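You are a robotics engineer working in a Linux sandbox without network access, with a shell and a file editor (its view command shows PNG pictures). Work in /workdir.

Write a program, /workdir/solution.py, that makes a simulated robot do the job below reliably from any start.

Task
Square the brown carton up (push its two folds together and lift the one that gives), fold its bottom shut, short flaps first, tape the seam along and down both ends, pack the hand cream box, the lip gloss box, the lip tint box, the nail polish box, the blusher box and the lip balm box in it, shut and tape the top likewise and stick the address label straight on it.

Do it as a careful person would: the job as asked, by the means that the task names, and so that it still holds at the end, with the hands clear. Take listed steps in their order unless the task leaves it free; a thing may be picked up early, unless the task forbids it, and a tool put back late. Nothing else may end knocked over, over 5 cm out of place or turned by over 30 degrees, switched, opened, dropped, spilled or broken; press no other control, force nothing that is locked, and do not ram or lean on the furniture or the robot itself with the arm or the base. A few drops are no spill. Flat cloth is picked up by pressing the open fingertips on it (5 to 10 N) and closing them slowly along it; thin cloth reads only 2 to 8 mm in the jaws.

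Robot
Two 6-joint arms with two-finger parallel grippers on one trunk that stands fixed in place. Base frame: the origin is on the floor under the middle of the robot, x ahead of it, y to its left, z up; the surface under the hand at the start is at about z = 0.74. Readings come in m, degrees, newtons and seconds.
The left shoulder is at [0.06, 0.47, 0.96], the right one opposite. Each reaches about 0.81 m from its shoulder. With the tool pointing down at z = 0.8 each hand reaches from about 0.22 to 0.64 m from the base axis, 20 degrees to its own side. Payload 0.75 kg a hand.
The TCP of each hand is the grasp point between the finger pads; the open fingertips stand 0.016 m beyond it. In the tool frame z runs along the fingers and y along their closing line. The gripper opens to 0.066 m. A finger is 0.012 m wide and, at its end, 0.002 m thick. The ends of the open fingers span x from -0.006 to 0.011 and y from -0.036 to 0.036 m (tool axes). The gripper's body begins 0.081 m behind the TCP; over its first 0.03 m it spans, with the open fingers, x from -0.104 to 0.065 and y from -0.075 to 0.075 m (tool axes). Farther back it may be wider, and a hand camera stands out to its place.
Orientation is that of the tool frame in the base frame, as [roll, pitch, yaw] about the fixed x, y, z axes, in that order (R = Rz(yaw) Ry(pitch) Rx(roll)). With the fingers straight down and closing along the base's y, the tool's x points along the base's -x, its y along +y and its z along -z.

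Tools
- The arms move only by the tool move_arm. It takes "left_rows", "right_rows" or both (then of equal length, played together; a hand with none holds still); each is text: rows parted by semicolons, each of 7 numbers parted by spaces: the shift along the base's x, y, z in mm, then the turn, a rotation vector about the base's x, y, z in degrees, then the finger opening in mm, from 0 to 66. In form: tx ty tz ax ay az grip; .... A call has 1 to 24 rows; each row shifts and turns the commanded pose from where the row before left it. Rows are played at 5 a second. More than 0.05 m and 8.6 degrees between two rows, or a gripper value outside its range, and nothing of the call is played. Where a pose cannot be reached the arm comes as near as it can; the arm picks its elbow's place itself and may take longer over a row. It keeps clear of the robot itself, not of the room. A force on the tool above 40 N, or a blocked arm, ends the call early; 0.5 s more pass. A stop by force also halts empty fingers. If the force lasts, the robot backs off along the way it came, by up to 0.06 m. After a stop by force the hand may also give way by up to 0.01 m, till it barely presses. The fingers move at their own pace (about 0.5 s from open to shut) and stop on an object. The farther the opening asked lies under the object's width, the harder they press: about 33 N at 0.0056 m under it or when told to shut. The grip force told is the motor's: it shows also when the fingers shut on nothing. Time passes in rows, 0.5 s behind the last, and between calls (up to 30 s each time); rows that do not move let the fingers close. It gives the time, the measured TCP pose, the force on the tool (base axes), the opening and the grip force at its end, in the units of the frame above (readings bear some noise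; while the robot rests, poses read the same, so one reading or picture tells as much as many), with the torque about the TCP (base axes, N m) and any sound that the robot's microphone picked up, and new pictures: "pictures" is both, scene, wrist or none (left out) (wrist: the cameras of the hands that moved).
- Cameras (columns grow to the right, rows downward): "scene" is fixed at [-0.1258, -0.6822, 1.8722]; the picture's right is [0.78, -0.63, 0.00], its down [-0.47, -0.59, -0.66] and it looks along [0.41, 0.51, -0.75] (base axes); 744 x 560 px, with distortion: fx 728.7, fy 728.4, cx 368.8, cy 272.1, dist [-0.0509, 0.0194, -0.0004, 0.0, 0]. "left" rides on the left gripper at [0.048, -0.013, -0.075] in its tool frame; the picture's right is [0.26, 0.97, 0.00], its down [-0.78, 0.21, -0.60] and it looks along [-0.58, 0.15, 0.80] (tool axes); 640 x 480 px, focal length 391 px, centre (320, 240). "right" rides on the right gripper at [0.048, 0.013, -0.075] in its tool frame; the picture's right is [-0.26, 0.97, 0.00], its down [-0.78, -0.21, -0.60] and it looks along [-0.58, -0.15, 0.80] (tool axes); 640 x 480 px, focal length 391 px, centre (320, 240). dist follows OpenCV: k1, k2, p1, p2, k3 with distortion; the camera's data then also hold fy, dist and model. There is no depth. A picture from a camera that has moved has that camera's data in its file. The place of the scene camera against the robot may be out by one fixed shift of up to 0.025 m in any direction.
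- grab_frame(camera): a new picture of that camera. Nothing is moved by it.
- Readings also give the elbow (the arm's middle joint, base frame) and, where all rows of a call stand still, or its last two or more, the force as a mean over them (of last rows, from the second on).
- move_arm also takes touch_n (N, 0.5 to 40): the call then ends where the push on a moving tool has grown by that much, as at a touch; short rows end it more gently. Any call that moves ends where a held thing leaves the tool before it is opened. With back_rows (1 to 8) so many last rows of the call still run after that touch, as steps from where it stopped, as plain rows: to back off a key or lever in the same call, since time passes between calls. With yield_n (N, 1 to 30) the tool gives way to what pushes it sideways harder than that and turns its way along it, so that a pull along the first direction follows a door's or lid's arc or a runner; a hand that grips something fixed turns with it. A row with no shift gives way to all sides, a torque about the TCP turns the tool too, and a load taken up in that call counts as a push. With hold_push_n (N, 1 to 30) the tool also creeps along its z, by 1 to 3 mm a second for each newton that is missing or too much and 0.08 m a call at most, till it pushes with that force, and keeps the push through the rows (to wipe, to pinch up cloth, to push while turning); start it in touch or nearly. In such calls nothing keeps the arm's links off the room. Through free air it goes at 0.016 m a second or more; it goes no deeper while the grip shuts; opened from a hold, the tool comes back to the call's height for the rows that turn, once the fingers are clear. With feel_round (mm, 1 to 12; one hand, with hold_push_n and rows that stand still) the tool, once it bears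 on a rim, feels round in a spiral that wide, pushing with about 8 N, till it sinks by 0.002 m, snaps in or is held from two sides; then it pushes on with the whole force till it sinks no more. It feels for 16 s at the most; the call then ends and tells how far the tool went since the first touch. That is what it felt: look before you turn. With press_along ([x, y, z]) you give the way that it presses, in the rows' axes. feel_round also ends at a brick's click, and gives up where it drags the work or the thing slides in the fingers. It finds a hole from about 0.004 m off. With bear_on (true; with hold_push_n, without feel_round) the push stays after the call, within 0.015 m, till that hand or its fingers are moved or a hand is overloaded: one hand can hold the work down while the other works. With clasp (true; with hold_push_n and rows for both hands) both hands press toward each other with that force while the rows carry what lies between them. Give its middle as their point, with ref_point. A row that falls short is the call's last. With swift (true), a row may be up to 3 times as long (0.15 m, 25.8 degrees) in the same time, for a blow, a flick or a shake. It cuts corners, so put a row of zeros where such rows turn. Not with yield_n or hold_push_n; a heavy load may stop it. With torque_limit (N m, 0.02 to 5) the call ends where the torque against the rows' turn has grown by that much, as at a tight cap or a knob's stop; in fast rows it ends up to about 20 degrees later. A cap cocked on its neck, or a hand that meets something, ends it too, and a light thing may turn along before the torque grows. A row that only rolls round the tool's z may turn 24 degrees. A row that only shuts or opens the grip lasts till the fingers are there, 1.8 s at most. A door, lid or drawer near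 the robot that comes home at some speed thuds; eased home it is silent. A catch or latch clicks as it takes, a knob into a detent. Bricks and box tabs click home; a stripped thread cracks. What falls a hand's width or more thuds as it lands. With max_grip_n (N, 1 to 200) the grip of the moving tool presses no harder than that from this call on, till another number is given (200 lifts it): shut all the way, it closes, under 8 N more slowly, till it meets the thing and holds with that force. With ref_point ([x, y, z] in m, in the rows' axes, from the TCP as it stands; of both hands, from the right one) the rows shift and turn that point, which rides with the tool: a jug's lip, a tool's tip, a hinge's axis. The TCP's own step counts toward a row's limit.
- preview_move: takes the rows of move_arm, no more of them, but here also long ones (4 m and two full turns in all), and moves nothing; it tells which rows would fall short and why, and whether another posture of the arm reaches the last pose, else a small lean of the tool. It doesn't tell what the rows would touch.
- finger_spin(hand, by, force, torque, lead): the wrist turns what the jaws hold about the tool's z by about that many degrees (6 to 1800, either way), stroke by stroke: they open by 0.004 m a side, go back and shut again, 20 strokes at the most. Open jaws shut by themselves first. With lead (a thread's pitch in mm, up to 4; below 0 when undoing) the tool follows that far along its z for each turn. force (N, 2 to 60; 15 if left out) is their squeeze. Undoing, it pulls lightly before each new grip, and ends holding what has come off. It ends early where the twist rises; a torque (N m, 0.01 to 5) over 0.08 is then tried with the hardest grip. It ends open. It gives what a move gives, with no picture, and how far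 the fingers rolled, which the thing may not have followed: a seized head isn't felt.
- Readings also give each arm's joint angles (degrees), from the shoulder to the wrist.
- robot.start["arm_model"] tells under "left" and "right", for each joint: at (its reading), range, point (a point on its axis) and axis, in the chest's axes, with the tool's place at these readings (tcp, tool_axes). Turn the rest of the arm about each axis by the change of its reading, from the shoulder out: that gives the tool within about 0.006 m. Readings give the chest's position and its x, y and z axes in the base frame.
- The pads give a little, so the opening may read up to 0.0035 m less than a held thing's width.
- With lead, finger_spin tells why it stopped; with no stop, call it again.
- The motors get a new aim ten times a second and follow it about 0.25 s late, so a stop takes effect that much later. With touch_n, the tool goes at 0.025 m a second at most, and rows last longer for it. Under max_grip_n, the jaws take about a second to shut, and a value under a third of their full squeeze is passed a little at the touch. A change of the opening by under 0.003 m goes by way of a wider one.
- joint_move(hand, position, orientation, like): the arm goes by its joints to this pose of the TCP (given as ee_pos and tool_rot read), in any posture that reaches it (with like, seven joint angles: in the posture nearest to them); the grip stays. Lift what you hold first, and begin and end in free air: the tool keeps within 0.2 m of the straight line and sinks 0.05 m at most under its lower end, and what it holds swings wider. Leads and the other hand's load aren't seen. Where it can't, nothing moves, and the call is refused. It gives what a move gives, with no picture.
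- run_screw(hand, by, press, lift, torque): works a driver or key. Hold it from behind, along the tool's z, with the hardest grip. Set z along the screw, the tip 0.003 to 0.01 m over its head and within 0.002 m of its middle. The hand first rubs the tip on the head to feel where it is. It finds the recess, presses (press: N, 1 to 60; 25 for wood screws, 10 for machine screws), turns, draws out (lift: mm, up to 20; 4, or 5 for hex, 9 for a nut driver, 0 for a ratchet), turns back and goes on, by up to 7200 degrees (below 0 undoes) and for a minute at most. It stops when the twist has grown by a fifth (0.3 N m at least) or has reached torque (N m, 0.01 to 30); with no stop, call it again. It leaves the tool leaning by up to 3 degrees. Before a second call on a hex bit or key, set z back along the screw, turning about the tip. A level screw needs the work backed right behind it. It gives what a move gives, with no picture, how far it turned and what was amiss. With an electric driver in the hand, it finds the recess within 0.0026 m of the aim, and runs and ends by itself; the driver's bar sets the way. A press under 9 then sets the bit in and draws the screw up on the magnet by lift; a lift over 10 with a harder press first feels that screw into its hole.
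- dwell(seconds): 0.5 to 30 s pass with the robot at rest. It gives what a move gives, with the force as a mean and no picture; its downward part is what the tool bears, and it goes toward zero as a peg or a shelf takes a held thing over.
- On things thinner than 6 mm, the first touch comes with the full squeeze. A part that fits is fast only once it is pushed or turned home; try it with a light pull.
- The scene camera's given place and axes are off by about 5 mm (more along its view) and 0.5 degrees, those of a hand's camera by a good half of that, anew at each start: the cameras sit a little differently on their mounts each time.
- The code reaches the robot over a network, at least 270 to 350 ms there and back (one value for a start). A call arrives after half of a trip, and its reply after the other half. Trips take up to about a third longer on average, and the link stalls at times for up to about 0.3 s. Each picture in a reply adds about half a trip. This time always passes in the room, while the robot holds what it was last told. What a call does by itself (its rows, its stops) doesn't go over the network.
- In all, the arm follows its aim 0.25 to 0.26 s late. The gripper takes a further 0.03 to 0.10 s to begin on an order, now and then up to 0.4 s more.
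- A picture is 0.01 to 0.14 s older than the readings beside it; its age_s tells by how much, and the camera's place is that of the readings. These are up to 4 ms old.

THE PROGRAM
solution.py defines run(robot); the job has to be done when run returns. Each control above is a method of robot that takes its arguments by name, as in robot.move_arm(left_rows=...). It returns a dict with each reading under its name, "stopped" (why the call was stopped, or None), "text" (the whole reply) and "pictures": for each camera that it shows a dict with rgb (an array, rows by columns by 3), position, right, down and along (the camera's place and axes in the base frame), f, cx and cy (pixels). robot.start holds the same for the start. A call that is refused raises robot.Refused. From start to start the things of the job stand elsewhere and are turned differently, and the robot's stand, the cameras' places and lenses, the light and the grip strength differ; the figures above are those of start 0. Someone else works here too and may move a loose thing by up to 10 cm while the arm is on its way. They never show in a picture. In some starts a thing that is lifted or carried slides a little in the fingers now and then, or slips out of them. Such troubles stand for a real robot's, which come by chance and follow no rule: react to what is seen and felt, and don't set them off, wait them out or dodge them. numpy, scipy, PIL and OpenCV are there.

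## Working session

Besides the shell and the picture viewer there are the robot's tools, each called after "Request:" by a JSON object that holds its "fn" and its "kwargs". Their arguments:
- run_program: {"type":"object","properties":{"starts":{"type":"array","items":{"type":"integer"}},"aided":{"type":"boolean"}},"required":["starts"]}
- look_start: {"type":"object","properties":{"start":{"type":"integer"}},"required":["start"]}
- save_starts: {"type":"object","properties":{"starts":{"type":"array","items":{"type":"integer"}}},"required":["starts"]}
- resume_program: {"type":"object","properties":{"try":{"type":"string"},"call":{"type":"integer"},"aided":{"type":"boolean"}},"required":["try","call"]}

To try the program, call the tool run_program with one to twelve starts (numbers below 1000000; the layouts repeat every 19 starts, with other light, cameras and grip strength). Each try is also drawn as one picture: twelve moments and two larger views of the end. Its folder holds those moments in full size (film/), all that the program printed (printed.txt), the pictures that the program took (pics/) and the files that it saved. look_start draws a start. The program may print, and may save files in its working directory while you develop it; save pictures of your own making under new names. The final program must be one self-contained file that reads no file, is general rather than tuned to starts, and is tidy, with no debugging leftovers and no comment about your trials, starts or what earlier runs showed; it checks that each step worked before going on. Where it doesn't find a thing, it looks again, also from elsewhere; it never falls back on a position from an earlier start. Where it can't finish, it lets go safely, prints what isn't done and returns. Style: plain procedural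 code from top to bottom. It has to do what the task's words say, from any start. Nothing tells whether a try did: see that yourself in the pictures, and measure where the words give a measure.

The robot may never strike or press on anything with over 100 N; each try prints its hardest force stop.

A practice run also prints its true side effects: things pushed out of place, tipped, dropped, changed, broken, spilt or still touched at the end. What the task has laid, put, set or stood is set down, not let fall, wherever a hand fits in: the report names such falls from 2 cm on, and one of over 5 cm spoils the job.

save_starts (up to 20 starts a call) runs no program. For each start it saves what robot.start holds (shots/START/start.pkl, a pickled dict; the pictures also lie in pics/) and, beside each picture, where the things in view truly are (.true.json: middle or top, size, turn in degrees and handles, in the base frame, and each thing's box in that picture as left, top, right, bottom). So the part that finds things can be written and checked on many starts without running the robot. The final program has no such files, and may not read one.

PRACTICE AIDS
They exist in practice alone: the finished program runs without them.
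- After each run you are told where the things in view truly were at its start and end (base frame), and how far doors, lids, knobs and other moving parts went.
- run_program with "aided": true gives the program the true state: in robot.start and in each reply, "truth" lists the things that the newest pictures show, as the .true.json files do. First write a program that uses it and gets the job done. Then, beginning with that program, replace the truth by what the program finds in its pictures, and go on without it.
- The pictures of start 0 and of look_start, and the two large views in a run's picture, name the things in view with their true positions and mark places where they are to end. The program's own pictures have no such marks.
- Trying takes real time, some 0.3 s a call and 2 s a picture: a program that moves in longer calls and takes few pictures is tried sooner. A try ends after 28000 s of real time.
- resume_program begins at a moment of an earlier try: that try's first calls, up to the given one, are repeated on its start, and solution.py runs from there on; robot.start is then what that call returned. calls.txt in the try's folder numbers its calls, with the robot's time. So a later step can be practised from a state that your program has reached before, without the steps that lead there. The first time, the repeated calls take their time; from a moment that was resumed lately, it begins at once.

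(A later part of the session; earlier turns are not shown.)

```bash
cd /workdir/dev; cat c_plan.py d_edges.py e_survey.py f_see.py
```

```text
# ---------------------------------------------------------------- keeping clear

# Balls (x, y, z, radius) that cover a finger, and the rest of the hand, in tool axes.
FINGER_BALLS = np.array([[3, 2, 11, 6], [2, 5, -4, 10], [0, 9, -24, 16], [0, 11, -50, 24]]) / 1000
HAND_BALLS = np.array([[0, y, -94, 22] for y in (-58, -29, 0, 29, 58)]
                      + [[50, 0, -90, 18], [28, 0, -95, 20], [-97, 0, -115, 30], [-60, 0, -112, 24],
                         [-8, 0, -125, 34], [-8, 0, -162, 34], [0, 0, -200, 36]]) / 1000
DOWN = tool(-EZ, x=-EX)
LIFTS = ((0.05, 0), (0, 0.05), (0.1, 0), (0.07, 0.07), (0.15, 0))


def block(centre, yaw, half):
    """An upright box, in the form that boards() gives."""
    return np.array([centre], float), rot_z(yaw).T[None], np.array([half], float)


def joined(boxes):
    return tuple(np.concatenate(part) for part in zip(*boxes))


FURNITURE = joined([block((0.5, 0, TABLE - 0.5), 0, (1, 2, 0.5)), block((-0.3, 0, 0.33), 0, (0.5, 2, 0.5)),
                    block((0, 0, 1.9), 0, (2, 2, 0.5)),
                    (np.array([[0.80, 0, 0.85]]), rot_y(rad(20)).T[None], np.array([[0.12, 0.45, 0.25]]))])


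def balls_of(hand, q, opening=None, fingers=True):
    """Balls that cover the arm, the hand and what it holds."""
    p, R, points, _ = chain(hand, q)
    gap = vec(0, (S["grip"][hand] if opening is None else opening) / 2, 0, 0)
    local = [HAND_BALLS]
    if fingers:
        local += [FINGER_BALLS + gap, (FINGER_BALLS + gap) * (1, -1, 1, 1), S["held"][hand]]
    local = np.vstack(local)
    forearm = np.linspace(points[3], points[2], 7)[1:]
    return np.vstack([np.column_stack([p + local[:, :3] @ R.T, local[:, 3]]),
                      np.column_stack([forearm, np.full(6, 0.036)])])


def surroundings(leave_out=()):
    """Boxes for the furniture and for all things whose place is known."""
    things = dict(S["things"], **({"carton": box_boards(S["box"])} if "box" in S else {}))
    return joined([FURNITURE] + [boxes for name, boxes in things.items() if name not in leave_out])


def gap_to_boxes(balls, boxes):
    centres, axes, halves = boxes
    beyond = np.abs((balls[None, :, :3] - centres[:, None]) @ axes.transpose(0, 2, 1)) - halves[:, None]
    return (norm(np.maximum(beyond, 0), axis=2) + np.minimum(beyond.max(2), 0) - balls[:, 3]).min()


def gap_between(a, b):
    return (norm(a[:, None, :3] - b[None, :, :3], axis=2) - a[:, 3:] - b[:, 3]).min()


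def other_hand(hand):
    return HANDS[hand == "left"]


def finer(poses, step=0.03):
    """The poses, with more between them."""
    result = poses[:1]
    for a, b in zip(poses, poses[1:]):
        count = rows_needed(a, b, step * 5)
        result += [between(a, b, (k + 1) / count) for k in range(count)]
    return result


def merit(paths, opening=None, leave_out=(), step=0.03):
    """How much room the joints and the hands' bodies have along paths; below 0 they won't do."""
    boxes, worst, swept = surroundings(leave_out), np.inf, {}
    for h, path in paths.items():
        track = track_through(h, finer(path, step))
        if track is None:
            return -1.0
        worst = min(worst, 0.1 * min(room_in_joints(q) for q in track),
                    *(gap_to_boxes(balls_of(h, q, fingers=False), boxes) for q in track))
        swept[h] = [balls_of(h, ik(h, *pose), opening) for pose in path]
    if len(paths) == 2:
        worst = min(worst, *(gap_between(a, b) for a, b in zip(swept["left"], swept["right"])))
    return worst


def best_of(candidates, enough=0.02, **options):
    """Of several sets of paths, the first with enough room, or else the one with the most."""
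    best = (0.0, None)
    for paths in candidates:
        best = max(best, (merit(paths, **options), paths), key=lambda item: item[0])
        if best[0] >= enough:
            break
    if best[1] is None:
        raise Unfinished("the hands have no room for their next move")
    return best[1]


def way_to(hand, goal, beside, opening, margin=0.02):
    """Postures to go through to reach a goal, clear of the things and of the other arm's balls."""
    boxes, start = surroundings(), S["q"][hand]

    def gap(q):
        balls = balls_of(hand, q, opening)
        return min(gap_to_boxes(balls, boxes), gap_between(balls, beside) - 0.02)

    def length(a, b):
        return np.abs((b - a) * (0.6, 0.5, 0.4, 0.2, 0.22, 0.13)).sum()

    def free(a, b):
        for t in np.linspace(0, 1, int(length(a, b) / 0.025) + 3)[1:-1]:
            q = a + (b - a) * t
            if gap(q) < min(margin, *(g - 0.004 + 0.05 * length(q, end) for end, g in ends)):
                return False
        return True

    def raised(q):
        p, R = fk(hand, q)
        return [r for r in (ik(hand, p + up * EZ - back * R[:, 2], R) for up, back in LIFTS) if r is not None]

    def shortened(way):
        k = next(k for k in range(len(way) - 1, 0, -1) if k == 1 or free(way[0], way[k]))
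        return way[k:] if k == len(way) - 1 else way[k:k + 1] + shortened(way[k:])

    ends = [(start, gap(start)), (goal, gap(goal))]
    if free(start, goal):
        return [goal]
    random = np.random.default_rng(0)
    trees, hints = ([[start]], [[goal]]), (raised(start), raised(goal))
    for attempt in range(600):
        own = attempt % 2
        if hints[own]:
            q = hints[own].pop(0)
        else:
            q = start + (goal - start) * random.uniform() + rad([0, -25, -5, 0, 0, 0]) * random.uniform(0, 2)
            q = np.clip(q + random.normal(size=6) * (0.2 + attempt / 500), *LIMITS.T)
        if gap(q) > margin:
            branch, rest = (min(trees[k], key=lambda way: length(way[-1], q)) for k in (own, 1 - own))
            if free(branch[-1], q):
                trees[own].append(branch + [q])
                if free(q, rest[-1]):
                    return shortened((branch + [q] + rest[::-1])[::1 - 2 * own])
    return None


def travel(goals, grip=None, **options):
    """Take one hand or both to postures through free air."""
    grip = {h: (grip or {}).get(h, S["grip"][h]) for h in goals}
    wide = {h: max(S["grip"][h], grip.get(h, 0)) for h in HANDS}
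    for order in (list(goals), list(goals)[::-1]):
        at, ways = dict(S["q"]), {}
        for h in order:
            o = other_hand(h)
            ways[h], at[h] = way_to(h, goals[h], balls_of(o, at[o], wide[o]), wide[h]), goals[h]
        if all(way is not None for way in ways.values()):
            break
    else:
        raise Unfinished("there is no free way for the hands")
    together = [ways]
    if len(ways) == 2:
        tracks = [joint_track(h, ways[h]) for h in HANDS]
        if any(gap_between(*(balls_of(h, t[min(k, len(t) - 1)], wide[h]) for h, t in zip(HANDS, tracks))) < 0.015
               for k in range(max(map(len, tracks)))):
            together = [{h: ways[h]} for h in order]
    for part in together:
        if not swing(part, grip, rest=1, **options):
            raise Unfinished("a hand was stopped on its way")
        for h in part:
            trim(h)


def enter(paths, grip=None, **options):
    """Take the hands to the first poses of their paths."""
    travel({h: ik(h, *path[0]) for h, path in paths.items()}, grip, **options)


def parked(hand):
    return ik(hand, vec(0.30, 0.50 * SIDE[hand], 1.06), DOWN)


def park(*hands):
    travel({h: parked(h) for h in hands})


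def look(hand, eye, target):
    """A picture of the target by a hand's camera, from as near to eye as the arm has room."""
    boxes, o = surroundings(), other_hand(hand)
    beside = balls_of(o, S["q"][o])
    for back in (0, 0.03, 0.06, 0.1, 0.15):
        place = eye + back * unit(SHOULDER[hand] + 0.15 * EZ - eye)
        options = []
        for roll in rad(np.arange(0, 360, 20)):
            axes = tool(target - place, y=heading(bearing(place - SHOULDER[hand])) + 0.5 * EZ) @ rot_z(roll)
            R = axes @ turn(-0.15 * EX) @ CAMERA_AXES[hand].T
            q = ik(hand, place - R @ CAMERA_AT[hand], R)
            if q is not None:
                balls = balls_of(hand, q, 0.066)
                if min(gap_to_boxes(balls, boxes), gap_between(balls, beside)) > 0.025:
                    options.append((np.abs(q - S["q"][hand]).sum() + abs(q[3]), q))
        if options:
            travel({hand: min(options, key=lambda item: item[0])[1]}, {hand: 0.066}, pictures="wrist")
            return snap(hand)
    return None


# ---------------------------------------------------------------- fitting shapes to the edges in pictures

def edge_field(shot, blur):
    """The picture's edges as doubled-angle vectors, so that text and grain cancel where they are blurred."""
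    if "edges" not in shot:
        logs = np.log(cv2.GaussianBlur(shot["rgb"].astype(np.float32), (0, 0), 1.0) + 30)
        chroma = cv2.GaussianBlur(logs @ np.float32([[1, 4.5], [0, -5.85], [-1, 1.35]]), (0, 0), 1.0)
        layers = np.dstack([1.25 * logs.mean(2), chroma])
        dx, dy = (cv2.Sobel(layers, cv2.CV_32F, *order) / 8 for order in ((1, 0), (0, 1)))
        thin = cv2.Canny(*(np.clip(d * 4000, -3e4, 3e4).astype(np.int16) for d in (dx, dy)), 45, 80, L2gradient=True)
        field = ((dx + 1j * dy) ** 2).sum(2)
        length = np.maximum(abs(np.cos(np.angle(field) / 2)), abs(np.sin(np.angle(field) / 2)))
        field *= (thin > 0) * (S["fingers"][shot["name"]] == 0) / (abs(field) + 0.02 ** 2) / length
        shot["edges"] = {0: np.dstack([field.real, field.imag]).astype(np.float32)}
    if blur not in shot["edges"]:
        field = cv2.GaussianBlur(shot["edges"][0], (0, 0), blur) * (2.5 * blur)
        shot["edges"][blur] = field / np.maximum(norm(field, axis=2, keepdims=True), 1)
    return shot["edges"][blur]


def box_shape(boxes, spacing=0.012):
    """A shape: points on edges, the edges' directions there, and the boxes that may hide them."""
    key = (boxes[2].tobytes(), spacing)
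    if key not in EDGE_SAMPLES:
        EDGE_SAMPLES[key] = edge_samples(boxes[2], spacing)
    index, local, axis = EDGE_SAMPLES[key]
    return on_boxes(boxes, index, local), boxes[1][index, axis], boxes


EDGE_SAMPLES = {}


def in_sight(shot, cam, points, boxes):
    """Which points lie in the picture, hidden neither by the boxes nor by the camera's own fingers."""
    clear = sample(S["fingers"][shot["name"]], project(cam, points), 1.0) == 0
    return clear & ((points - cam["at"]) @ cam["axes"][:, 2] > 0.04) & (first_hit(boxes, cam["at"], points) > 0.997)


def edge_score(shots, shape, blur, seen=None, shifts=np.zeros((1, 3))):
    """The share of a shape's visible edges that lie on edges in the pictures, for each shift of it."""
    points, along, boxes = shape
    total, count = 0.0, 20
    for k, shot in enumerate(shots):
        cam = shot["camera"]
        keep = in_sight(shot, cam, points, boxes) if seen is None else seen[k]
        t = (project(cam, points[keep] + along[keep] * 1e-4) - project(cam, points[keep])) @ (1, 1j)
        normal = -t ** 2 / (abs(t) ** 2 + 1e-4)
        pixels, field = project(cam, points[keep] + shifts[:, None]), edge_field(shot, blur)
        fit = sample(field[..., 0], pixels, 0.0) * normal.real + sample(field[..., 1], pixels, 0.0) * normal.imag
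        total, count = total + np.maximum(fit, -0.1).sum(1), count + keep.sum()
    return total / count


def grid(reach, step):
    """Shifts on the table within a circle."""
    line = np.arange(-int(reach / step), int(reach / step) + 1) * step
    return np.array([(a, b, 0) for a in line for b in line if np.hypot(a, b) <= reach + step / 3])


def scan(shots, model, starts, shifts, blur, count=4):
    """The best few of all starts, each with the shift of its first two numbers that suits it best."""
    found = []
    for x in starts:
        scores = edge_score(shots, model(x), blur, shifts=shifts)
        found.append((scores.max(), np.r_[x[:2] + shifts[scores.argmax(), :2], x[2:]]))
    return [x for _, x in sorted(found, key=lambda item: -item[0])[:count]]


def refine(shots, model, x, steps, blurs=(3, 1.5)):
    """Adjust a model's numbers until its edges lie on those in the pictures. Returns the score and them."""
    for blur in blurs:
        points, _, boxes = model(x)
        seen = [in_sight(s, s["camera"], points, boxes) for s in shots]
        scale = np.array(steps) * blur
        result = minimize(lambda u: -edge_score(shots, model(x + u * scale), blur, seen)[0], np.zeros(len(x)), method="Nelder-Mead",
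                          options=dict(initial_simplex=np.vstack([np.zeros(len(x)), np.eye(len(x))]) - 0.2,
                                       xatol=0.1, fatol=0.002, maxfev=50 * len(x)))
        x = x + result.x * scale
    return -result.fun, x


def best_fit(shots, model, starts, steps):
    return max((refine(shots, model, x, steps) for x in starts), key=lambda item: item[0])

# ---------------------------------------------------------------- first look

def hand_points(p, R):
    """A few points on the outside of the gripper and its cameras."""
    local = [(0, 0.036, TIP), (0, -0.036, TIP), (0.065, 0, -0.08), (-0.104, 0, -0.085), (-0.1, 0, -0.125),
             (0.025, 0.075, -0.08), (0.025, -0.075, -0.08), (-0.025, 0.075, -0.08), (-0.025, -0.075, -0.08)]
    return p + np.array(local) @ R.T


def clear_above(hand, q0, q1, floor):
    """Whether the gripper keeps above a height, and off the card, on a way by the joints."""
    points = np.vstack([hand_points(*fk(hand, q0 + (q1 - q0) * t)) for t in np.linspace(0, 1, 12)])
    return points[:, 2].min() > floor and np.all(points[:, 0] < 0.60 + 0.4 * np.minimum(points[:, 2] - TABLE, 0.3))


def view_posture(hand, eye, target, roll, near, floor=0.87):
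    """A posture that looks at the target from eye, or from a place nearer to the shoulder."""
    for back in np.arange(0, 0.21, 0.03):
        place = eye - back * heading(bearing(eye - SHOULDER[hand]))
        for share in (1, 0.6, 0.2):
            q = ik(hand, *view_pose(hand, place, target, roll * share))
            if q is not None and q[4] > 0.3 and abs(q[3]) < 1.5 and q[2] > 0.65 and clear_above(hand, q, q, floor):
                return q
    return None


def vote_on_flat(shots):
    """The place of the flat carton that most pictures agree on."""
    found = [search_flat(s, camera(s)) for s in shots]

    def backers(place):
        return [(p, score) for p, score in found
                if norm(flat_middle(p) - flat_middle(place)) < 0.06 and abs(wrap(p[2] - place[2])) < rad(20)]

    best = max((backers(p) for p, _ in found), key=lambda group: sum(score for _, score in group))
    yaw = bearing(sum(heading(p[2]) for p, _ in best))
    return vec(*(np.mean([flat_middle(p) for p, _ in best], 0) - 0.07 * heading(yaw))[:2], yaw)


def survey():
    """Find the flat carton and calibrate both arms and their cameras on it."""
    for h in HANDS:
        if not jump(h, parked(h)):
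            raise Unfinished("the %s arm does not move" % h)
    middle, shots = vec(0.42, 0.02, TABLE), []
    for h in HANDS:
        s = SIDE[h]
        views = (((-0.04, 0.22 * s, 0.29), 0), ((0.02, 0.12 * s, 0.28), -70 * s), ((-0.08, 0.10 * s, 0.27), 20 * s),
                 ((-0.16, 0.02 * s, 0.28), 90 * s), ((-0.19, 0.12 * s, 0.25), 0))
        for shift, roll in views:
            q = view_posture(h, middle + shift, middle, rad(roll), S["q"][h])
            if q is not None and clear_above(h, S["q"][h], q, 0.85):
                swing({h: [q]}, rest=2, pictures="wrist")
                shots.append(snap(h))
                if len(shots) == 1:
                    middle = np.clip(flat_middle(vote_on_flat(shots)), (0.34, -0.1, TABLE), (0.5, 0.1, TABLE))
        swing({h: [parked(h)]})
    parts, place, fits = calibrate(shots, vote_on_flat(shots[::2]))
    for h, (offset, mount) in parts.items():
        S["mount"][h], S["offset"][h], S["q"][h] = mount, offset, S["q"][h] + offset
        S["fingers"][h] = finger_mask([s for s in shots if s["name"] == h])
    S["flat"] = place
    print("carton at", place, '%.1f'%deg(place[2]), ints(fits))


# ---------------------------------------------------------------- looking at the carton

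def both_views(target, height=0.27):
    """Pictures of a place by both hands, each from its own side."""
    shots = [look(h, target + vec(-0.08, 0.17 * SIDE[h], height), target) for h in HANDS]
    return [s for s in shots if s is not None]


def see_flat():
    """Measure the flat carton's place anew."""
    shots = both_views(flat_middle(S["flat"]))
    place, _ = max((search_flat(s, camera(s), S["flat"], 0.16) for s in shots), key=lambda found: found[1])
    for reach in (10, 6, 3):
        matches = [flat_matches(s, camera(s), flat_carton(*place), reach) for s in shots]
        place = least_squares(lambda x: np.concatenate([misfit(camera(s), flat_carton(*x), m) * 3 / reach
                                                        for s, m in zip(shots, matches)]), place, np.ones(3), steps=2)
    S["flat"] = place
    t=T('brown carton'); say('see_flat',place[:2]-S['off'][:2],deg(place[2]),t and (t['centre'],t['yaw']))


def posed(box, x):
    """The carton at (x, y), turned about the vertical and sheared."""
    return dict(box, at=vec(x[0], x[1], box["at"][2] + (np.sin(x[3]) - np.sin(box["shear"])) * SHORT / 2 * box["R"][2, 2]),
                R=rot_z(x[2]) @ box["R"], shear=x[3])


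def fit_flaps(shots, box, flaps):
    """The carton with some of its flaps at the angles that the pictures show."""
    for flap in flaps:
        def score(angle):
            trial = box_boards(dict(box, flaps=np.where(np.arange(8) == flap, angle, box["flaps"])))
            points, along, _ = box_shape(tuple(part[4 + flap:5 + flap] for part in trial), 0.006)
            return edge_score(shots, (points, along, trial), 2)[0] - 0.04 * abs(angle - box["flaps"][flap])

        box = dict(box, flaps=np.where(np.arange(8) == flap, max(rad(np.arange(-90, 103, 3)), key=score), box["flaps"]))
    return box


def fit_box(shots, box, reach, turns, shears, flaps):
    """The carton's pose in some pictures, searched for round a guess, and how well it fits."""
    def model(x):
        return box_shape(box_boards(posed(box, x)))

    steps = (0.001, 0.001, 0.01, 0.01 * (len(shears) > 1))
    starts = [vec(*box["at"][:2], a, shear) for a in rad(turns) for shear in shears]
    _, x = best_fit(shots, model, scan(shots, model, starts, grid(reach, 0.007), 5), steps)
    box = fit_flaps(shots, posed(box, x), flaps)
    score, x = refine(shots, model, vec(*x[:2], 0, x[3]), steps)
    return score, posed(box, x)
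```

```bash
cd /workdir/dev; cat g_handle.py h_square.py
```

```text
# ---------------------------------------------------------------- moving the carton with both hands

SPRING, CREASE = rad(50), (0.32, 0.16)
OUTER = vec(LONG / 2 + BOARD, DEEP / 2, SHORT / 2 + BOARD)


def box_boards(box):
    """The twelve boards of a carton given by its middle, axes, shear and flap angles."""
    up = vec(np.cos(box["shear"]), 0, np.sin(box["shear"]))
    return boards(box["at"] - box["R"] @ up * SHORT / 2, box["R"], box["shear"], box["flaps"])


def box_corners(box):
    centres, axes, halves = box_boards(box)
    signs = np.array([[a, b, c] for a in (-1, 1) for b in (-1, 1) for c in (-1, 1)])
    return (centres[:, None] + np.einsum("si,bi,bij->bsj", signs, halves, axes)).reshape(-1, 3)


def tip_pose(point, R, local=(0.003, 0, TIP)):
    """The tool pose that has a point of the fingertips at the given place."""
    return point - R @ np.array(local), R


def carried(pose, before, after):
    """A pose that moves along with the carton."""
    R = after["R"] @ before["R"].T
    return after["at"] + R @ (pose[0] - before["at"]), R @ pose[1]


def shifted(pose, by):
    return pose[0] + by, pose[1]


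def long_axis(box):
    """The direction of the seam, pointing to the left."""
    return box["R"][:, 0] * np.sign(box["R"][1, 0])


def clasp_path(stations, hand, rise, lean, angle, flip, swivel, share):
    """A hand's way to an end wall of the carton, along with it through the stations, and off it again.

    The hand is swivelled off the wall's normal and follows a share of the carton's turn."""
    box = stations[0]
    normal = long_axis(box) * SIDE[hand]
    point, across = box["at"] + normal * OUTER[0] + rise, np.cross(EZ, long_axis(box))
    lean = across * np.cos(lean) + EZ * np.sin(lean)
    R = tool(-rot_z(swivel) @ normal * np.cos(angle) - lean * np.sin(angle), x=-flip * lean)
    way = [tip_pose(carried((point, R), box, s)[0], turn(share * turn_of(s["R"] @ box["R"].T)) @ R, (0.003 - 0.005 * flip, 0, TIP))
           for s in stations]
    last = stations[-1]["R"] @ box["R"].T @ normal
    return [shifted(way[0], 0.025 * normal + 0.02 * EZ)] + way + [shifted(way[-1], 0.02 * last + 0.02 * EZ)]


def clasp(stations, rise, attitudes, opening, force=4.0):
    """Clasp the carton's end walls between the fingertips of both hands and take it through some poses."""
    stations, paths = [S["box"]] + stations, {}
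    for h in HANDS:
        paths.update(best_of(({h: clasp_path(stations, h, rise, *a)} for a in attitudes), leave_out=("carton",)))
    enter(paths, {h: opening for h in HANDS})
    move({h: paths[h][1:2] for h in HANDS}, 0.05)
    for k, station in enumerate(stations):
        axis = station["R"] @ stations[0]["R"].T @ long_axis(stations[0])
        S["push"] = {h: -force * SIDE[h] * axis for h in HANDS}
        move({h: [paths[h][k + 1]] for h in HANDS}, 0.1, rest=0 if k else 2)
        st()
    relax()
    move({h: paths[h][-1:] for h in HANDS}, 0.05)
    S["box"] = resting(stations[-1])


def shove(place, seam, lift=0.0):
    """Bring the standing carton to a place, with its seam along a heading."""
    box = S["box"]
    angle = wrap(seam - bearing(long_axis(box)))
    count = 1 + int(abs(angle) / rad(22))
    stations = [dict(box, R=rot_z(angle * k / count) @ box["R"],
                     at=box["at"] + (place - box["at"]) * (1, 1, 0) * k / count + lift * EZ) for k in range(1, count + 1)]
    attitudes = [(np.pi / 2, rad(a), 1, angle / 2 + rad(off), 0) for off in (0, -10, -20, -30, 10) for a in (55, 62)]
    clasp(stations + [resting(stations[-1])], 0.022 * EZ, attitudes, 0.0)


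def tumble(place):
    """Turn the carton over by a quarter, its upper side away from the robot.

    Its own weight swings it round between the fingertips, so the hands turn less than it does."""
    box = S["box"]
    axis = long_axis(box)
    stations = []
    for share, gap in ((0, 0.008), (0.33, 0.012), (0.67, 0.012), (1, 0.012), (1, -0.002)):
        R = rot_z(share * wrap(np.pi / 2 - bearing(axis))) @ turn(axis * share * np.pi / 2) @ box["R"]
        stations.append(resting(dict(box, R=R, at=box["at"] + share * (place - box["at"])), gap))
    attitudes = [(rad(lean), rad(a), flip, 0, 0.7) for a in (45, 35, 55) for lean in (90, 75, 60, 45) for flip in (1, -1)]
    clasp(stations, 0.038 * np.cross(EZ, axis), attitudes, 0.04)


def hinge(box, flap):
    """A flap's hinge: its middle, and the directions along it, along the open flap and into the carton."""
    centres, axes, _ = box_boards(dict(box, flaps=np.zeros(8)))
    along, out, inward = axes[4 + flap]
    return centres[4 + flap] - out * FLAP / 2, along, out, inward


def resting(box, gap=0.0):
    """The carton raised or lowered until its lowest corner is a gap above the table."""
    return dict(box, at=box["at"] + EZ * (TABLE + gap - box_corners(box)[:, 2].min()))


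def stand_up(place, yaw):
    """Pinch the uppermost flap that faces the robot and stand the lying carton on its other end."""
    box = S["box"]
    flap = max(range(8), key=lambda k: hinge(box, k)[0][2] - hinge(box, k)[2][0])
    middle, along, out, inward = hinge(box, flap)
    axis = unit(np.cross(out, EZ))
    stations = []
    for share, gap in ((0.4, 0.004), (0.7, 0.01), (1, 0.015), (1, -0.003)):
        R = rot_z(share * wrap(yaw - bearing(axis))) @ turn(axis * share * np.pi / 2) @ box["R"]
        stations.append(resting(dict(box, R=R, at=box["at"] + share * (place - box["at"])), gap))
    candidates = []
    for pitch in rad([24, 32, 40]):
        for skew in rad([20, -20, 27, -27, 35, -35, 5, -5, 48, -48]):
            for h in sorted(HANDS, key=lambda h: -SIDE[h] * (middle[1] - 0.02)):
                for flip in (1, -1):
                    R = tool(along * np.sin(skew) - out * np.cos(skew), y=flip * inward)
                    grasp, first = (tip_pose(middle + out * (FLAP - 0.024), turn(axis * a) @ R) for a in (0, pitch))
                    way = [shifted(first, -0.04 * first[1][:, 2]), first] + [carried(grasp, box, s) for s in stations]
                    candidates.append({h: way + [shifted(way[-1], -0.045 * way[-1][1][:, 2])]})
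    paths = best_of(candidates, 0.012, leave_out=("carton",))
    (h, path), = paths.items()
    travel({h: ik(h, *path[0]), other_hand(h): parked(other_hand(h))}, {h: 0.05})
    move({h: path[1:2]}, 0.06)
    set_grip(h, 0)
    st()
    for pose in path[2:-1]:
        move({h: [pose]}, 0.1); st()
    set_grip(h, 0.05)
    move({h: path[-1:]}, 0.06)
    S["box"] = resting(stations[-1])


def upper_flaps(box):
    """The short and the long flaps at the end of the carton that is up."""
    first = 0 if box["R"][2, 1] < 0 else 4
    return (first + 1, first + 3), (first, first + 2)


def on_flap(box, flap, angle, radius, face=1):
    """A point on the outer (1) or inner (-1) face of a flap that is folded in by an angle."""
    middle, _, out, inward = hinge(box, flap)
    c, s = np.cos(angle), np.sin(angle)
    return middle + radius * (out * c + inward * s) + face * BOARD / 2 * (out * s - inward * c)


def flap_push(box, flap, angle, radius, face):
    """The force that it takes to hold a flap at an angle."""
    _, _, out, inward = hinge(box, flap)
    moment = CREASE[flap % 2] * face * np.clip(2 * face * (angle - box["flaps"][flap]) / SPRING, 0, 1)
    return (inward * np.cos(angle) - out * np.sin(angle)) * moment / radius


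def relax():
    S["push"] = {h: np.zeros(3) for h in HANDS}


def flap_path(box, flap, hand, steps, face, slant):
    """The closed fingers' way to a flap, along with it through steps of (angle, radius, lean), and off it."""
    _, along, _, inward = hinge(box, flap)
    sideways = along * np.sign(along[1]) * SIDE[hand] * np.tan(slant)
    way = []
    for angle, radius, lean in steps:
        point = on_flap(box, flap, rad(angle), radius, face)
        if face > 0 > angle:
            point = on_flap(box, flap, rad(angle), FLAP) - (FLAP - radius) * EZ
        R = tool(inward * np.tan(rad(lean)) - EZ - sideways, x=-inward if (flap % 2 == 1) == (face > 0) else inward)
        toward = face * (inward * np.cos(rad(angle)) - EZ * np.sin(rad(angle)))
        way.append(tip_pose(point, R, (0.003 + 0.005 * np.clip(4 * toward @ R[:, 0], -1, 1), 0, TIP)))
    back = [shifted(pose, 0.004 * EZ) for pose in way[-2:-4:-1]]
    return [shifted(way[0], 0.06 * EZ)] + way + back + [shifted(back[-1], 0.07 * EZ - 0.02 * R[:, 2])]


def bend_pair(pair, steps, face, slants, seconds):
    """Bend two facing flaps at once, one with each hand, so that the light carton stays put."""
    box = S["box"]
    options = [dict(zip(HANDS, order)) for order in (pair, pair[::-1])]
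    options = [flaps for flaps in options if hinge(box, flaps["left"])[0][1] > hinge(box, flaps["right"])[0][1] - 0.1]
    paths = best_of(({h: flap_path(box, flaps[h], h, steps, face, rad(slant)) for h in HANDS}
                     for slant in slants for flaps in options), 0.01, opening=0.0, leave_out=("carton",))
    flaps = {h: min(pair, key=lambda k: norm(hinge(box, k)[0] - paths[h][1][0])) for h in HANDS}
    enter(paths, {h: 0.0 for h in HANDS})
    for k, (angle, radius, _) in enumerate(steps):
        S["push"] = {h: flap_push(box, flaps[h], rad(angle), radius, face) for h in HANDS}
        move({h: [paths[h][k + 1]] for h in HANDS}, 0.06); st()
        if max(norm(where(h)[0] - aim(h)[0]) for h in HANDS) > 0.035:
            break
    else:
        call("dwell", seconds=seconds); truth_box()
    relax()
    move({h: paths[h][len(steps) + 1:] for h in HANDS}, 0.08); truth_box()
    box["flaps"][list(pair)] = rad(steps[-1][0]) - face * SPRING


def lead_in(pair, lean):
    """Steps that gather two flaps from wherever they stand until they are upright."""
    first = deg(S["box"]["flaps"][list(pair)].min()) - 24
    return [(angle, 0.056, lean) for angle in np.linspace(min(first, -15), 0, 2 + int(abs(first) / 35))]


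def fold_short_flaps():
    """Push both short flaps in, and on past their place, so that they stay shut."""
    pair = upper_flaps(S["box"])[0]
    steps = [(20, 0.055, 35), (45, 0.052, 35), (70, 0.047, 35), (95, 0.04, 35), (130, 0.025, 30), (151, 0.021, 24)]
    bend_pair(pair, lead_in(pair, 35) + steps, 1, (0,), 12)


def fold_long_flaps():
    """Press both long flaps shut once; they spring half open again."""
    pair = upper_flaps(S["box"])[1]
    steps = [(20, 0.056, 30), (45, 0.052, 30), (70, 0.048, 30), (92, 0.044, 30)]
    bend_pair(pair, lead_in(pair, 30) + steps, 1, (0, 15, -15, 30), 12)


def spread_flaps():
    """Bend all four upper flaps outward, to make room for the hand."""
    steps = [(angle, 0.058, 0) for angle in (20, 0, -30, -60, -90, -118)]
    for pair, slants in zip(upper_flaps(S["box"]), ((0,), (16, 20, 24, 28, 35))):
        bend_pair(pair, steps, -1, slants, 8)


# ---------------------------------------------------------------- squaring the carton

def room_for(points, radius=0.0):
    """How far points on the table are from the trays, the card and the robot's stand."""
    balls = np.column_stack([points[:, :2], np.full(len(points), TABLE + 0.006), np.full(len(points), radius)])
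    flat = [(c * (1, 1, 0) + (TABLE + 0.006) * EZ, a, h + EZ) for c, a, h in S["things"].values()]
    return min(gap_to_boxes(balls, joined(flat)), points[:, 0].min() - 0.2)


def rim(middle, yaw, half):
    """Points round a rectangle on the table."""
    grid = [(a, b) for a in np.linspace(-1, 1, 7) for b in np.linspace(-1, 1, 7) if max(abs(a), abs(b)) == 1]
    return middle[:2] + (np.array(grid) * half) @ rot_z(yaw)[:2, :2].T


def flat_middle(place):
    return vec(*place[:2], TABLE) + 0.07 * heading(place[2])


def flat_room(middle, yaw, folds=True):
    """The room that the flat carton, and the fingers at its folds, have."""
    room = min(room_for(rim(middle, yaw, (0.17, 0.12))), 0.015)
    if folds:
        fingers = np.vstack([rim(middle + s * heading(yaw), yaw, (0.001, 0.022)) for s in (-0.197, 0.197)])
        roll = norm((middle + 0.17 * heading(yaw) - S["gun"][0] - S["gun"][1] @ ROLL)[:2]) - 0.105
        room = min(room, room_for(fingers), roll)
    return room


def drag_flat(middle, yaw):
    """Press on the flat carton with both hands and slide it to a place."""
    start, angle = flat_middle(S["flat"]), wrap(yaw - S["flat"][2])
    count = 1 + int(abs(angle) / rad(16))
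    candidates = []
    for first in rad(90) - angle / 2 + rad([0, -15, 15, -30, 30]):
        reach = 0.135 if abs(np.cos(first - S["flat"][2])) > 0.7 else 0.095
        candidates.append({})
        for h in HANDS:
            R = tool(-EZ - 0.3 * SIDE[h] * EY, x=-SIDE[h] * EY)
            way = [tip_pose(start + t * (middle - start) + SIDE[h] * reach * heading(first + t * angle) + 0.007 * EZ, R)
                   for t in np.linspace(0, 1, count + 1)]
            candidates[-1][h] = [shifted(way[0], 0.04 * EZ)] + way + [shifted(way[-1], 0.06 * EZ)]
    paths = best_of(candidates, opening=0.0, leave_out=("carton",))
    enter(paths, {h: 0.0 for h in HANDS})
    for k in range(1, count + 2):
        S["push"] = {h: -4.5 * EZ + (k > 1) * 2.5 * unit(paths[h][k][0] - paths[h][k - 1][0]) for h in HANDS}
        move({h: [paths[h][k]] for h in HANDS}, 0.06, rest=1 if k in (1, count + 1) else 0); st()
    relax()
    move({h: paths[h][-1:] for h in HANDS}, 0.08)
    S["flat"] = vec(*(middle - 0.07 * heading(yaw))[:2], yaw)


def lay_flat_out():
    """Slide the flat carton to where it has room, with the fold that gives on the right."""
    spots = [vec(x, y, TABLE) for x in (0.39, 0.41, 0.43, 0.45) for y in np.arange(-0.15, 0.12, 0.004)]

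    def worth(middle, yaw):
        return flat_room(middle, yaw) - 0.03 * norm(middle[:2] - (0.43, 0)) - 0.02 * abs(wrap(yaw + np.pi / 2))

    goal = max(((p, rad(yaw)) for p in spots for yaw in (-100, -95, -90, -85, -80)), key=lambda place: worth(*place))
    for _ in range(6):
        now = flat_middle(S["flat"]), S["flat"][2]
        say('flat',now[0],'%.0f room %.3f'%(deg(now[1]),flat_room(*now)),'goal',goal[0],'%.0f room %.3f'%(deg(goal[1]),flat_room(*goal)))
        if worth(*now) > worth(*goal) - 0.007 and norm(now[0] - goal[0]) < 0.03 and abs(wrap(now[1] - goal[1])) < rad(12):
            return
        angle = wrap(goal[1] - now[1])
        if abs(angle) > rad(55):
            yaw = now[1] + angle / 2
            drag_flat(max(spots, key=lambda p: flat_room(p, yaw, False) - 0.03 * norm(p - goal[0])), yaw)
        else:
            drag_flat(*goal)
        see_flat()


def fold_hands(height):
    """For each hand at its fold: its axes, the fingertip's corner that pushes, and that corner's height.

    The carton only opens if it is pushed near its hinges. The right one is off the table,
    so the right hand is rolled until one finger on the table holds the other at that height."""
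    X, hands = heading(S["flat"][2]), {}
    for h, tilt, slew, rolls in (("left", 15, 0, [0]), ("right", 10, 10, np.arange(-20, 0, 0.2))):
        toward = X * SIDE[h]
        upright = tool(toward * np.sin(rad(tilt)) - EZ * np.cos(rad(tilt)), x=toward)
        toe = vec(0.0095, 0.013 * (h == "right"), TIP)
        options = [rot_z(rad(slew)) @ turn(toward * rad(roll)) @ upright for roll in rolls]
        heights = [R[2] @ (toe - (-0.002, -toe[1], TIP)) for R in options]
        k = np.abs(np.array(heights) - height).argmin()
        hands[h] = options[k], toe, heights[k]
    return hands


def at_folds(hands, angle, gap=0.0, lift=0.0):
    """Both hands' poses at the folds, when the right wall stands at an angle. They lean back as it grows.

    For the last degrees the left fold is lifted, or its wall would meet the hand's camera."""
    X, origin = heading(S["flat"][2]), vec(*S["flat"][:2], TABLE + lift)
    c, s, rise = np.cos(rad(angle)), np.sin(rad(angle)), 0.002 * max(0, angle - 62)
    places = {"left": -X * (np.sqrt(LONG ** 2 - rise ** 2) - LONG / 2 + gap + BOARD * s) + rise * EZ,
              "right": X * (LONG / 2 + SHORT * c + gap) + EZ * SHORT * (s - np.sin(rad(2)))}
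    leans = {"left": rad(angle - 2) / 10 + 3.5 * rise, "right": -rad(angle - 2) / 4}
    return {h: [tip_pose(origin + places[h] + EZ * up, turn(np.cross(X, EZ) * leans[h]) @ R, toe)]
            for h, (R, toe, up) in hands.items()}


def toes(hands):
    return {h: where(h)[0] + where(h)[1] @ toe for h, (_, toe, _) in hands.items()}


def raise_fold(height, strength, first=2):
    """Push the two folds together and lift the right one until the walls stand. False if they did not."""
    X, hands = heading(S["flat"][2]), fold_hands(height)
    enter(at_folds(hands, first, 0.006, 0.05), {h: 0.022 for h in HANDS})
    move(at_folds(hands, first, 0.006, 0.015), 0.06, rest=1)
    for h in HANDS:
        trim(h)
    S["push"] = {"left": -3 * EZ, "right": -3 * EZ * (first < 4)}
    move(at_folds(hands, first, 0.005, -0.001), 0.02, rest=1); say('floor',ints([1e4*(toes(hands)[h][2]-TABLE-hands[h][2]) for h in HANDS]))
    steps = [(7, 12), (7, strength), (13, strength - 1), (20, 11.5), (28, 10), (37, 8), (49, 6.5), (62, 5.5), (70, 5.5), (78, 6), (86, 6)]
    steps = [(first, 5), (first, min(12, 12.5 - first / 5))] + [step for step in steps if step[0] > first]
    for angle, force in steps:
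        down = 2 if angle < 4 else angle / 30
        S["push"] = {"left": force * X + (down if angle > 62 else -3) * EZ, "right": -force * X - down * EZ}
        held = move(at_folds(hands, angle), 0.03, rest=angle < 15); st()
        span = toes(hands)["right"] - toes(hands)["left"]
        excess = norm(span - X * (LONG + BOARD * np.sin(rad(angle)))) - SHORT if angle <= 62 else 0.0
        say('   short',ints([excess*1000]),ints(S['reply']['left_ft_force']))
        if not (held and -0.02 < excess < 0.011) and 'MOCK' not in globals():
            if excess > 0:
                S["push"] = {"left": 5 * X - 3 * EZ, "right": -5 * X}
                move(at_folds(hands, first), 0.04); st()
            relax()
            move(at_folds(hands, first, 0.008, 0.07), 0.06)
            return False
    call("dwell", seconds=5); st()
    for angle, force in ((74, 4), (62, 2), (54, 1)):
        S["push"] = {"left": force * X, "right": -force * X - force / 2 * EZ}
        move(at_folds(hands, angle), 0.05); st()
    left = toes(hands)["left"]
    relax()
    move(at_folds(hands, 48, 0.008, 0.003), 0.05); st()
    move(at_folds(hands, 48, 0.02, 0.05), 0.08); st()
    up = X * np.cos(rad(52)) + EZ * np.sin(rad(52))
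    S["box"] = dict(at=vec(*left[:2], TABLE + BOARD) + X * (LONG / 2 + BOARD) + up * SHORT / 2,
                    R=rot_z(S["flat"][2]), shear=rad(52), flaps=np.zeros(8))
    return True


def sheared(box, shear):
    return dict(box, shear=shear)


def pinch_path(states, hand, offset, lean, flip):
    """A hand's way down on a long flap of the standing carton, along with it, and off it again."""
    flap = max(upper_flaps(states[0])[1], key=lambda k: hinge(states[0], k)[0][1] * SIDE[hand])
    side = long_axis(states[0]) * SIDE[hand]
    R = tool(-EZ * np.cos(lean) - side * np.sin(lean), x=flip * side)
    way = [tip_pose(on_flap(s, flap, 0, FLAP - 0.024, 0) + side * offset, R) for s in states]
    return [shifted(way[0], 0.05 * EZ + 0.02 * side)] + way + [shifted(way[-1], 0.05 * EZ + 0.02 * side)]


def set_creases():
    """Pinch both long flaps of the standing carton and shear it well past square, so that it stays square."""
    box = S["box"]
    lifted = resting(box, 0.004)
    angles = [*np.linspace(deg(box["shear"]), 138, 6)[1:], 122, 106]
    states = [box] + [sheared(lifted, rad(a)) for a in angles] + [sheared(box, rad(91))]
    paths = best_of(({h: pinch_path(states, h, offset, rad(lean), flip) for h in HANDS}
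                     for offset in (0.06, 0.07) for lean in (35, 42, 28) for flip in (1, -1)), leave_out=("carton",), opening=0.0)
    enter(paths, {h: 0.05 for h in HANDS})
    move({h: paths[h][1:2] for h in HANDS}, 0.05, rest=1); st()
    play({h: [(S["q"][h], 0.0)] * 3 for h in HANDS}); st()
    for k, state in enumerate(states[1:]):
        strain = np.clip((state["shear"] - (box["shear"] if k < 5 else rad(92))) / rad(44), 0, 1)
        pull = unit(paths["right"][k + 2][0] - paths["left"][k + 2][0])
        S["push"] = {h: 4.5 * strain * SIDE[h] * pull for h in HANDS}
        move({h: [paths[h][k + 2]] for h in HANDS}, 0.05); st()
        if k == 4:
            call("dwell", seconds=4); st()
    relax()
    play({h: [(S["q"][h], 0.04)] * 3 for h in HANDS}); st()
    move({h: paths[h][-1:] for h in HANDS}, 0.06); st()
    S["box"] = sheared(box, rad(92))


def bench():
    """The place between the trays where the carton stands to be folded and packed."""
    places = [vec(0.385, y, TABLE) for y in np.arange(-0.04, 0.08, 0.005)]
    return max(places, key=lambda p: min(room_for(rim(p, np.pi / 2, OUTER[[0, 2]])), 0.075)
               + min(room_for(rim(p, np.pi / 2, OUTER[[0, 2]])), 0.02) - 0.7 * abs(p[1] - 0.025))
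```

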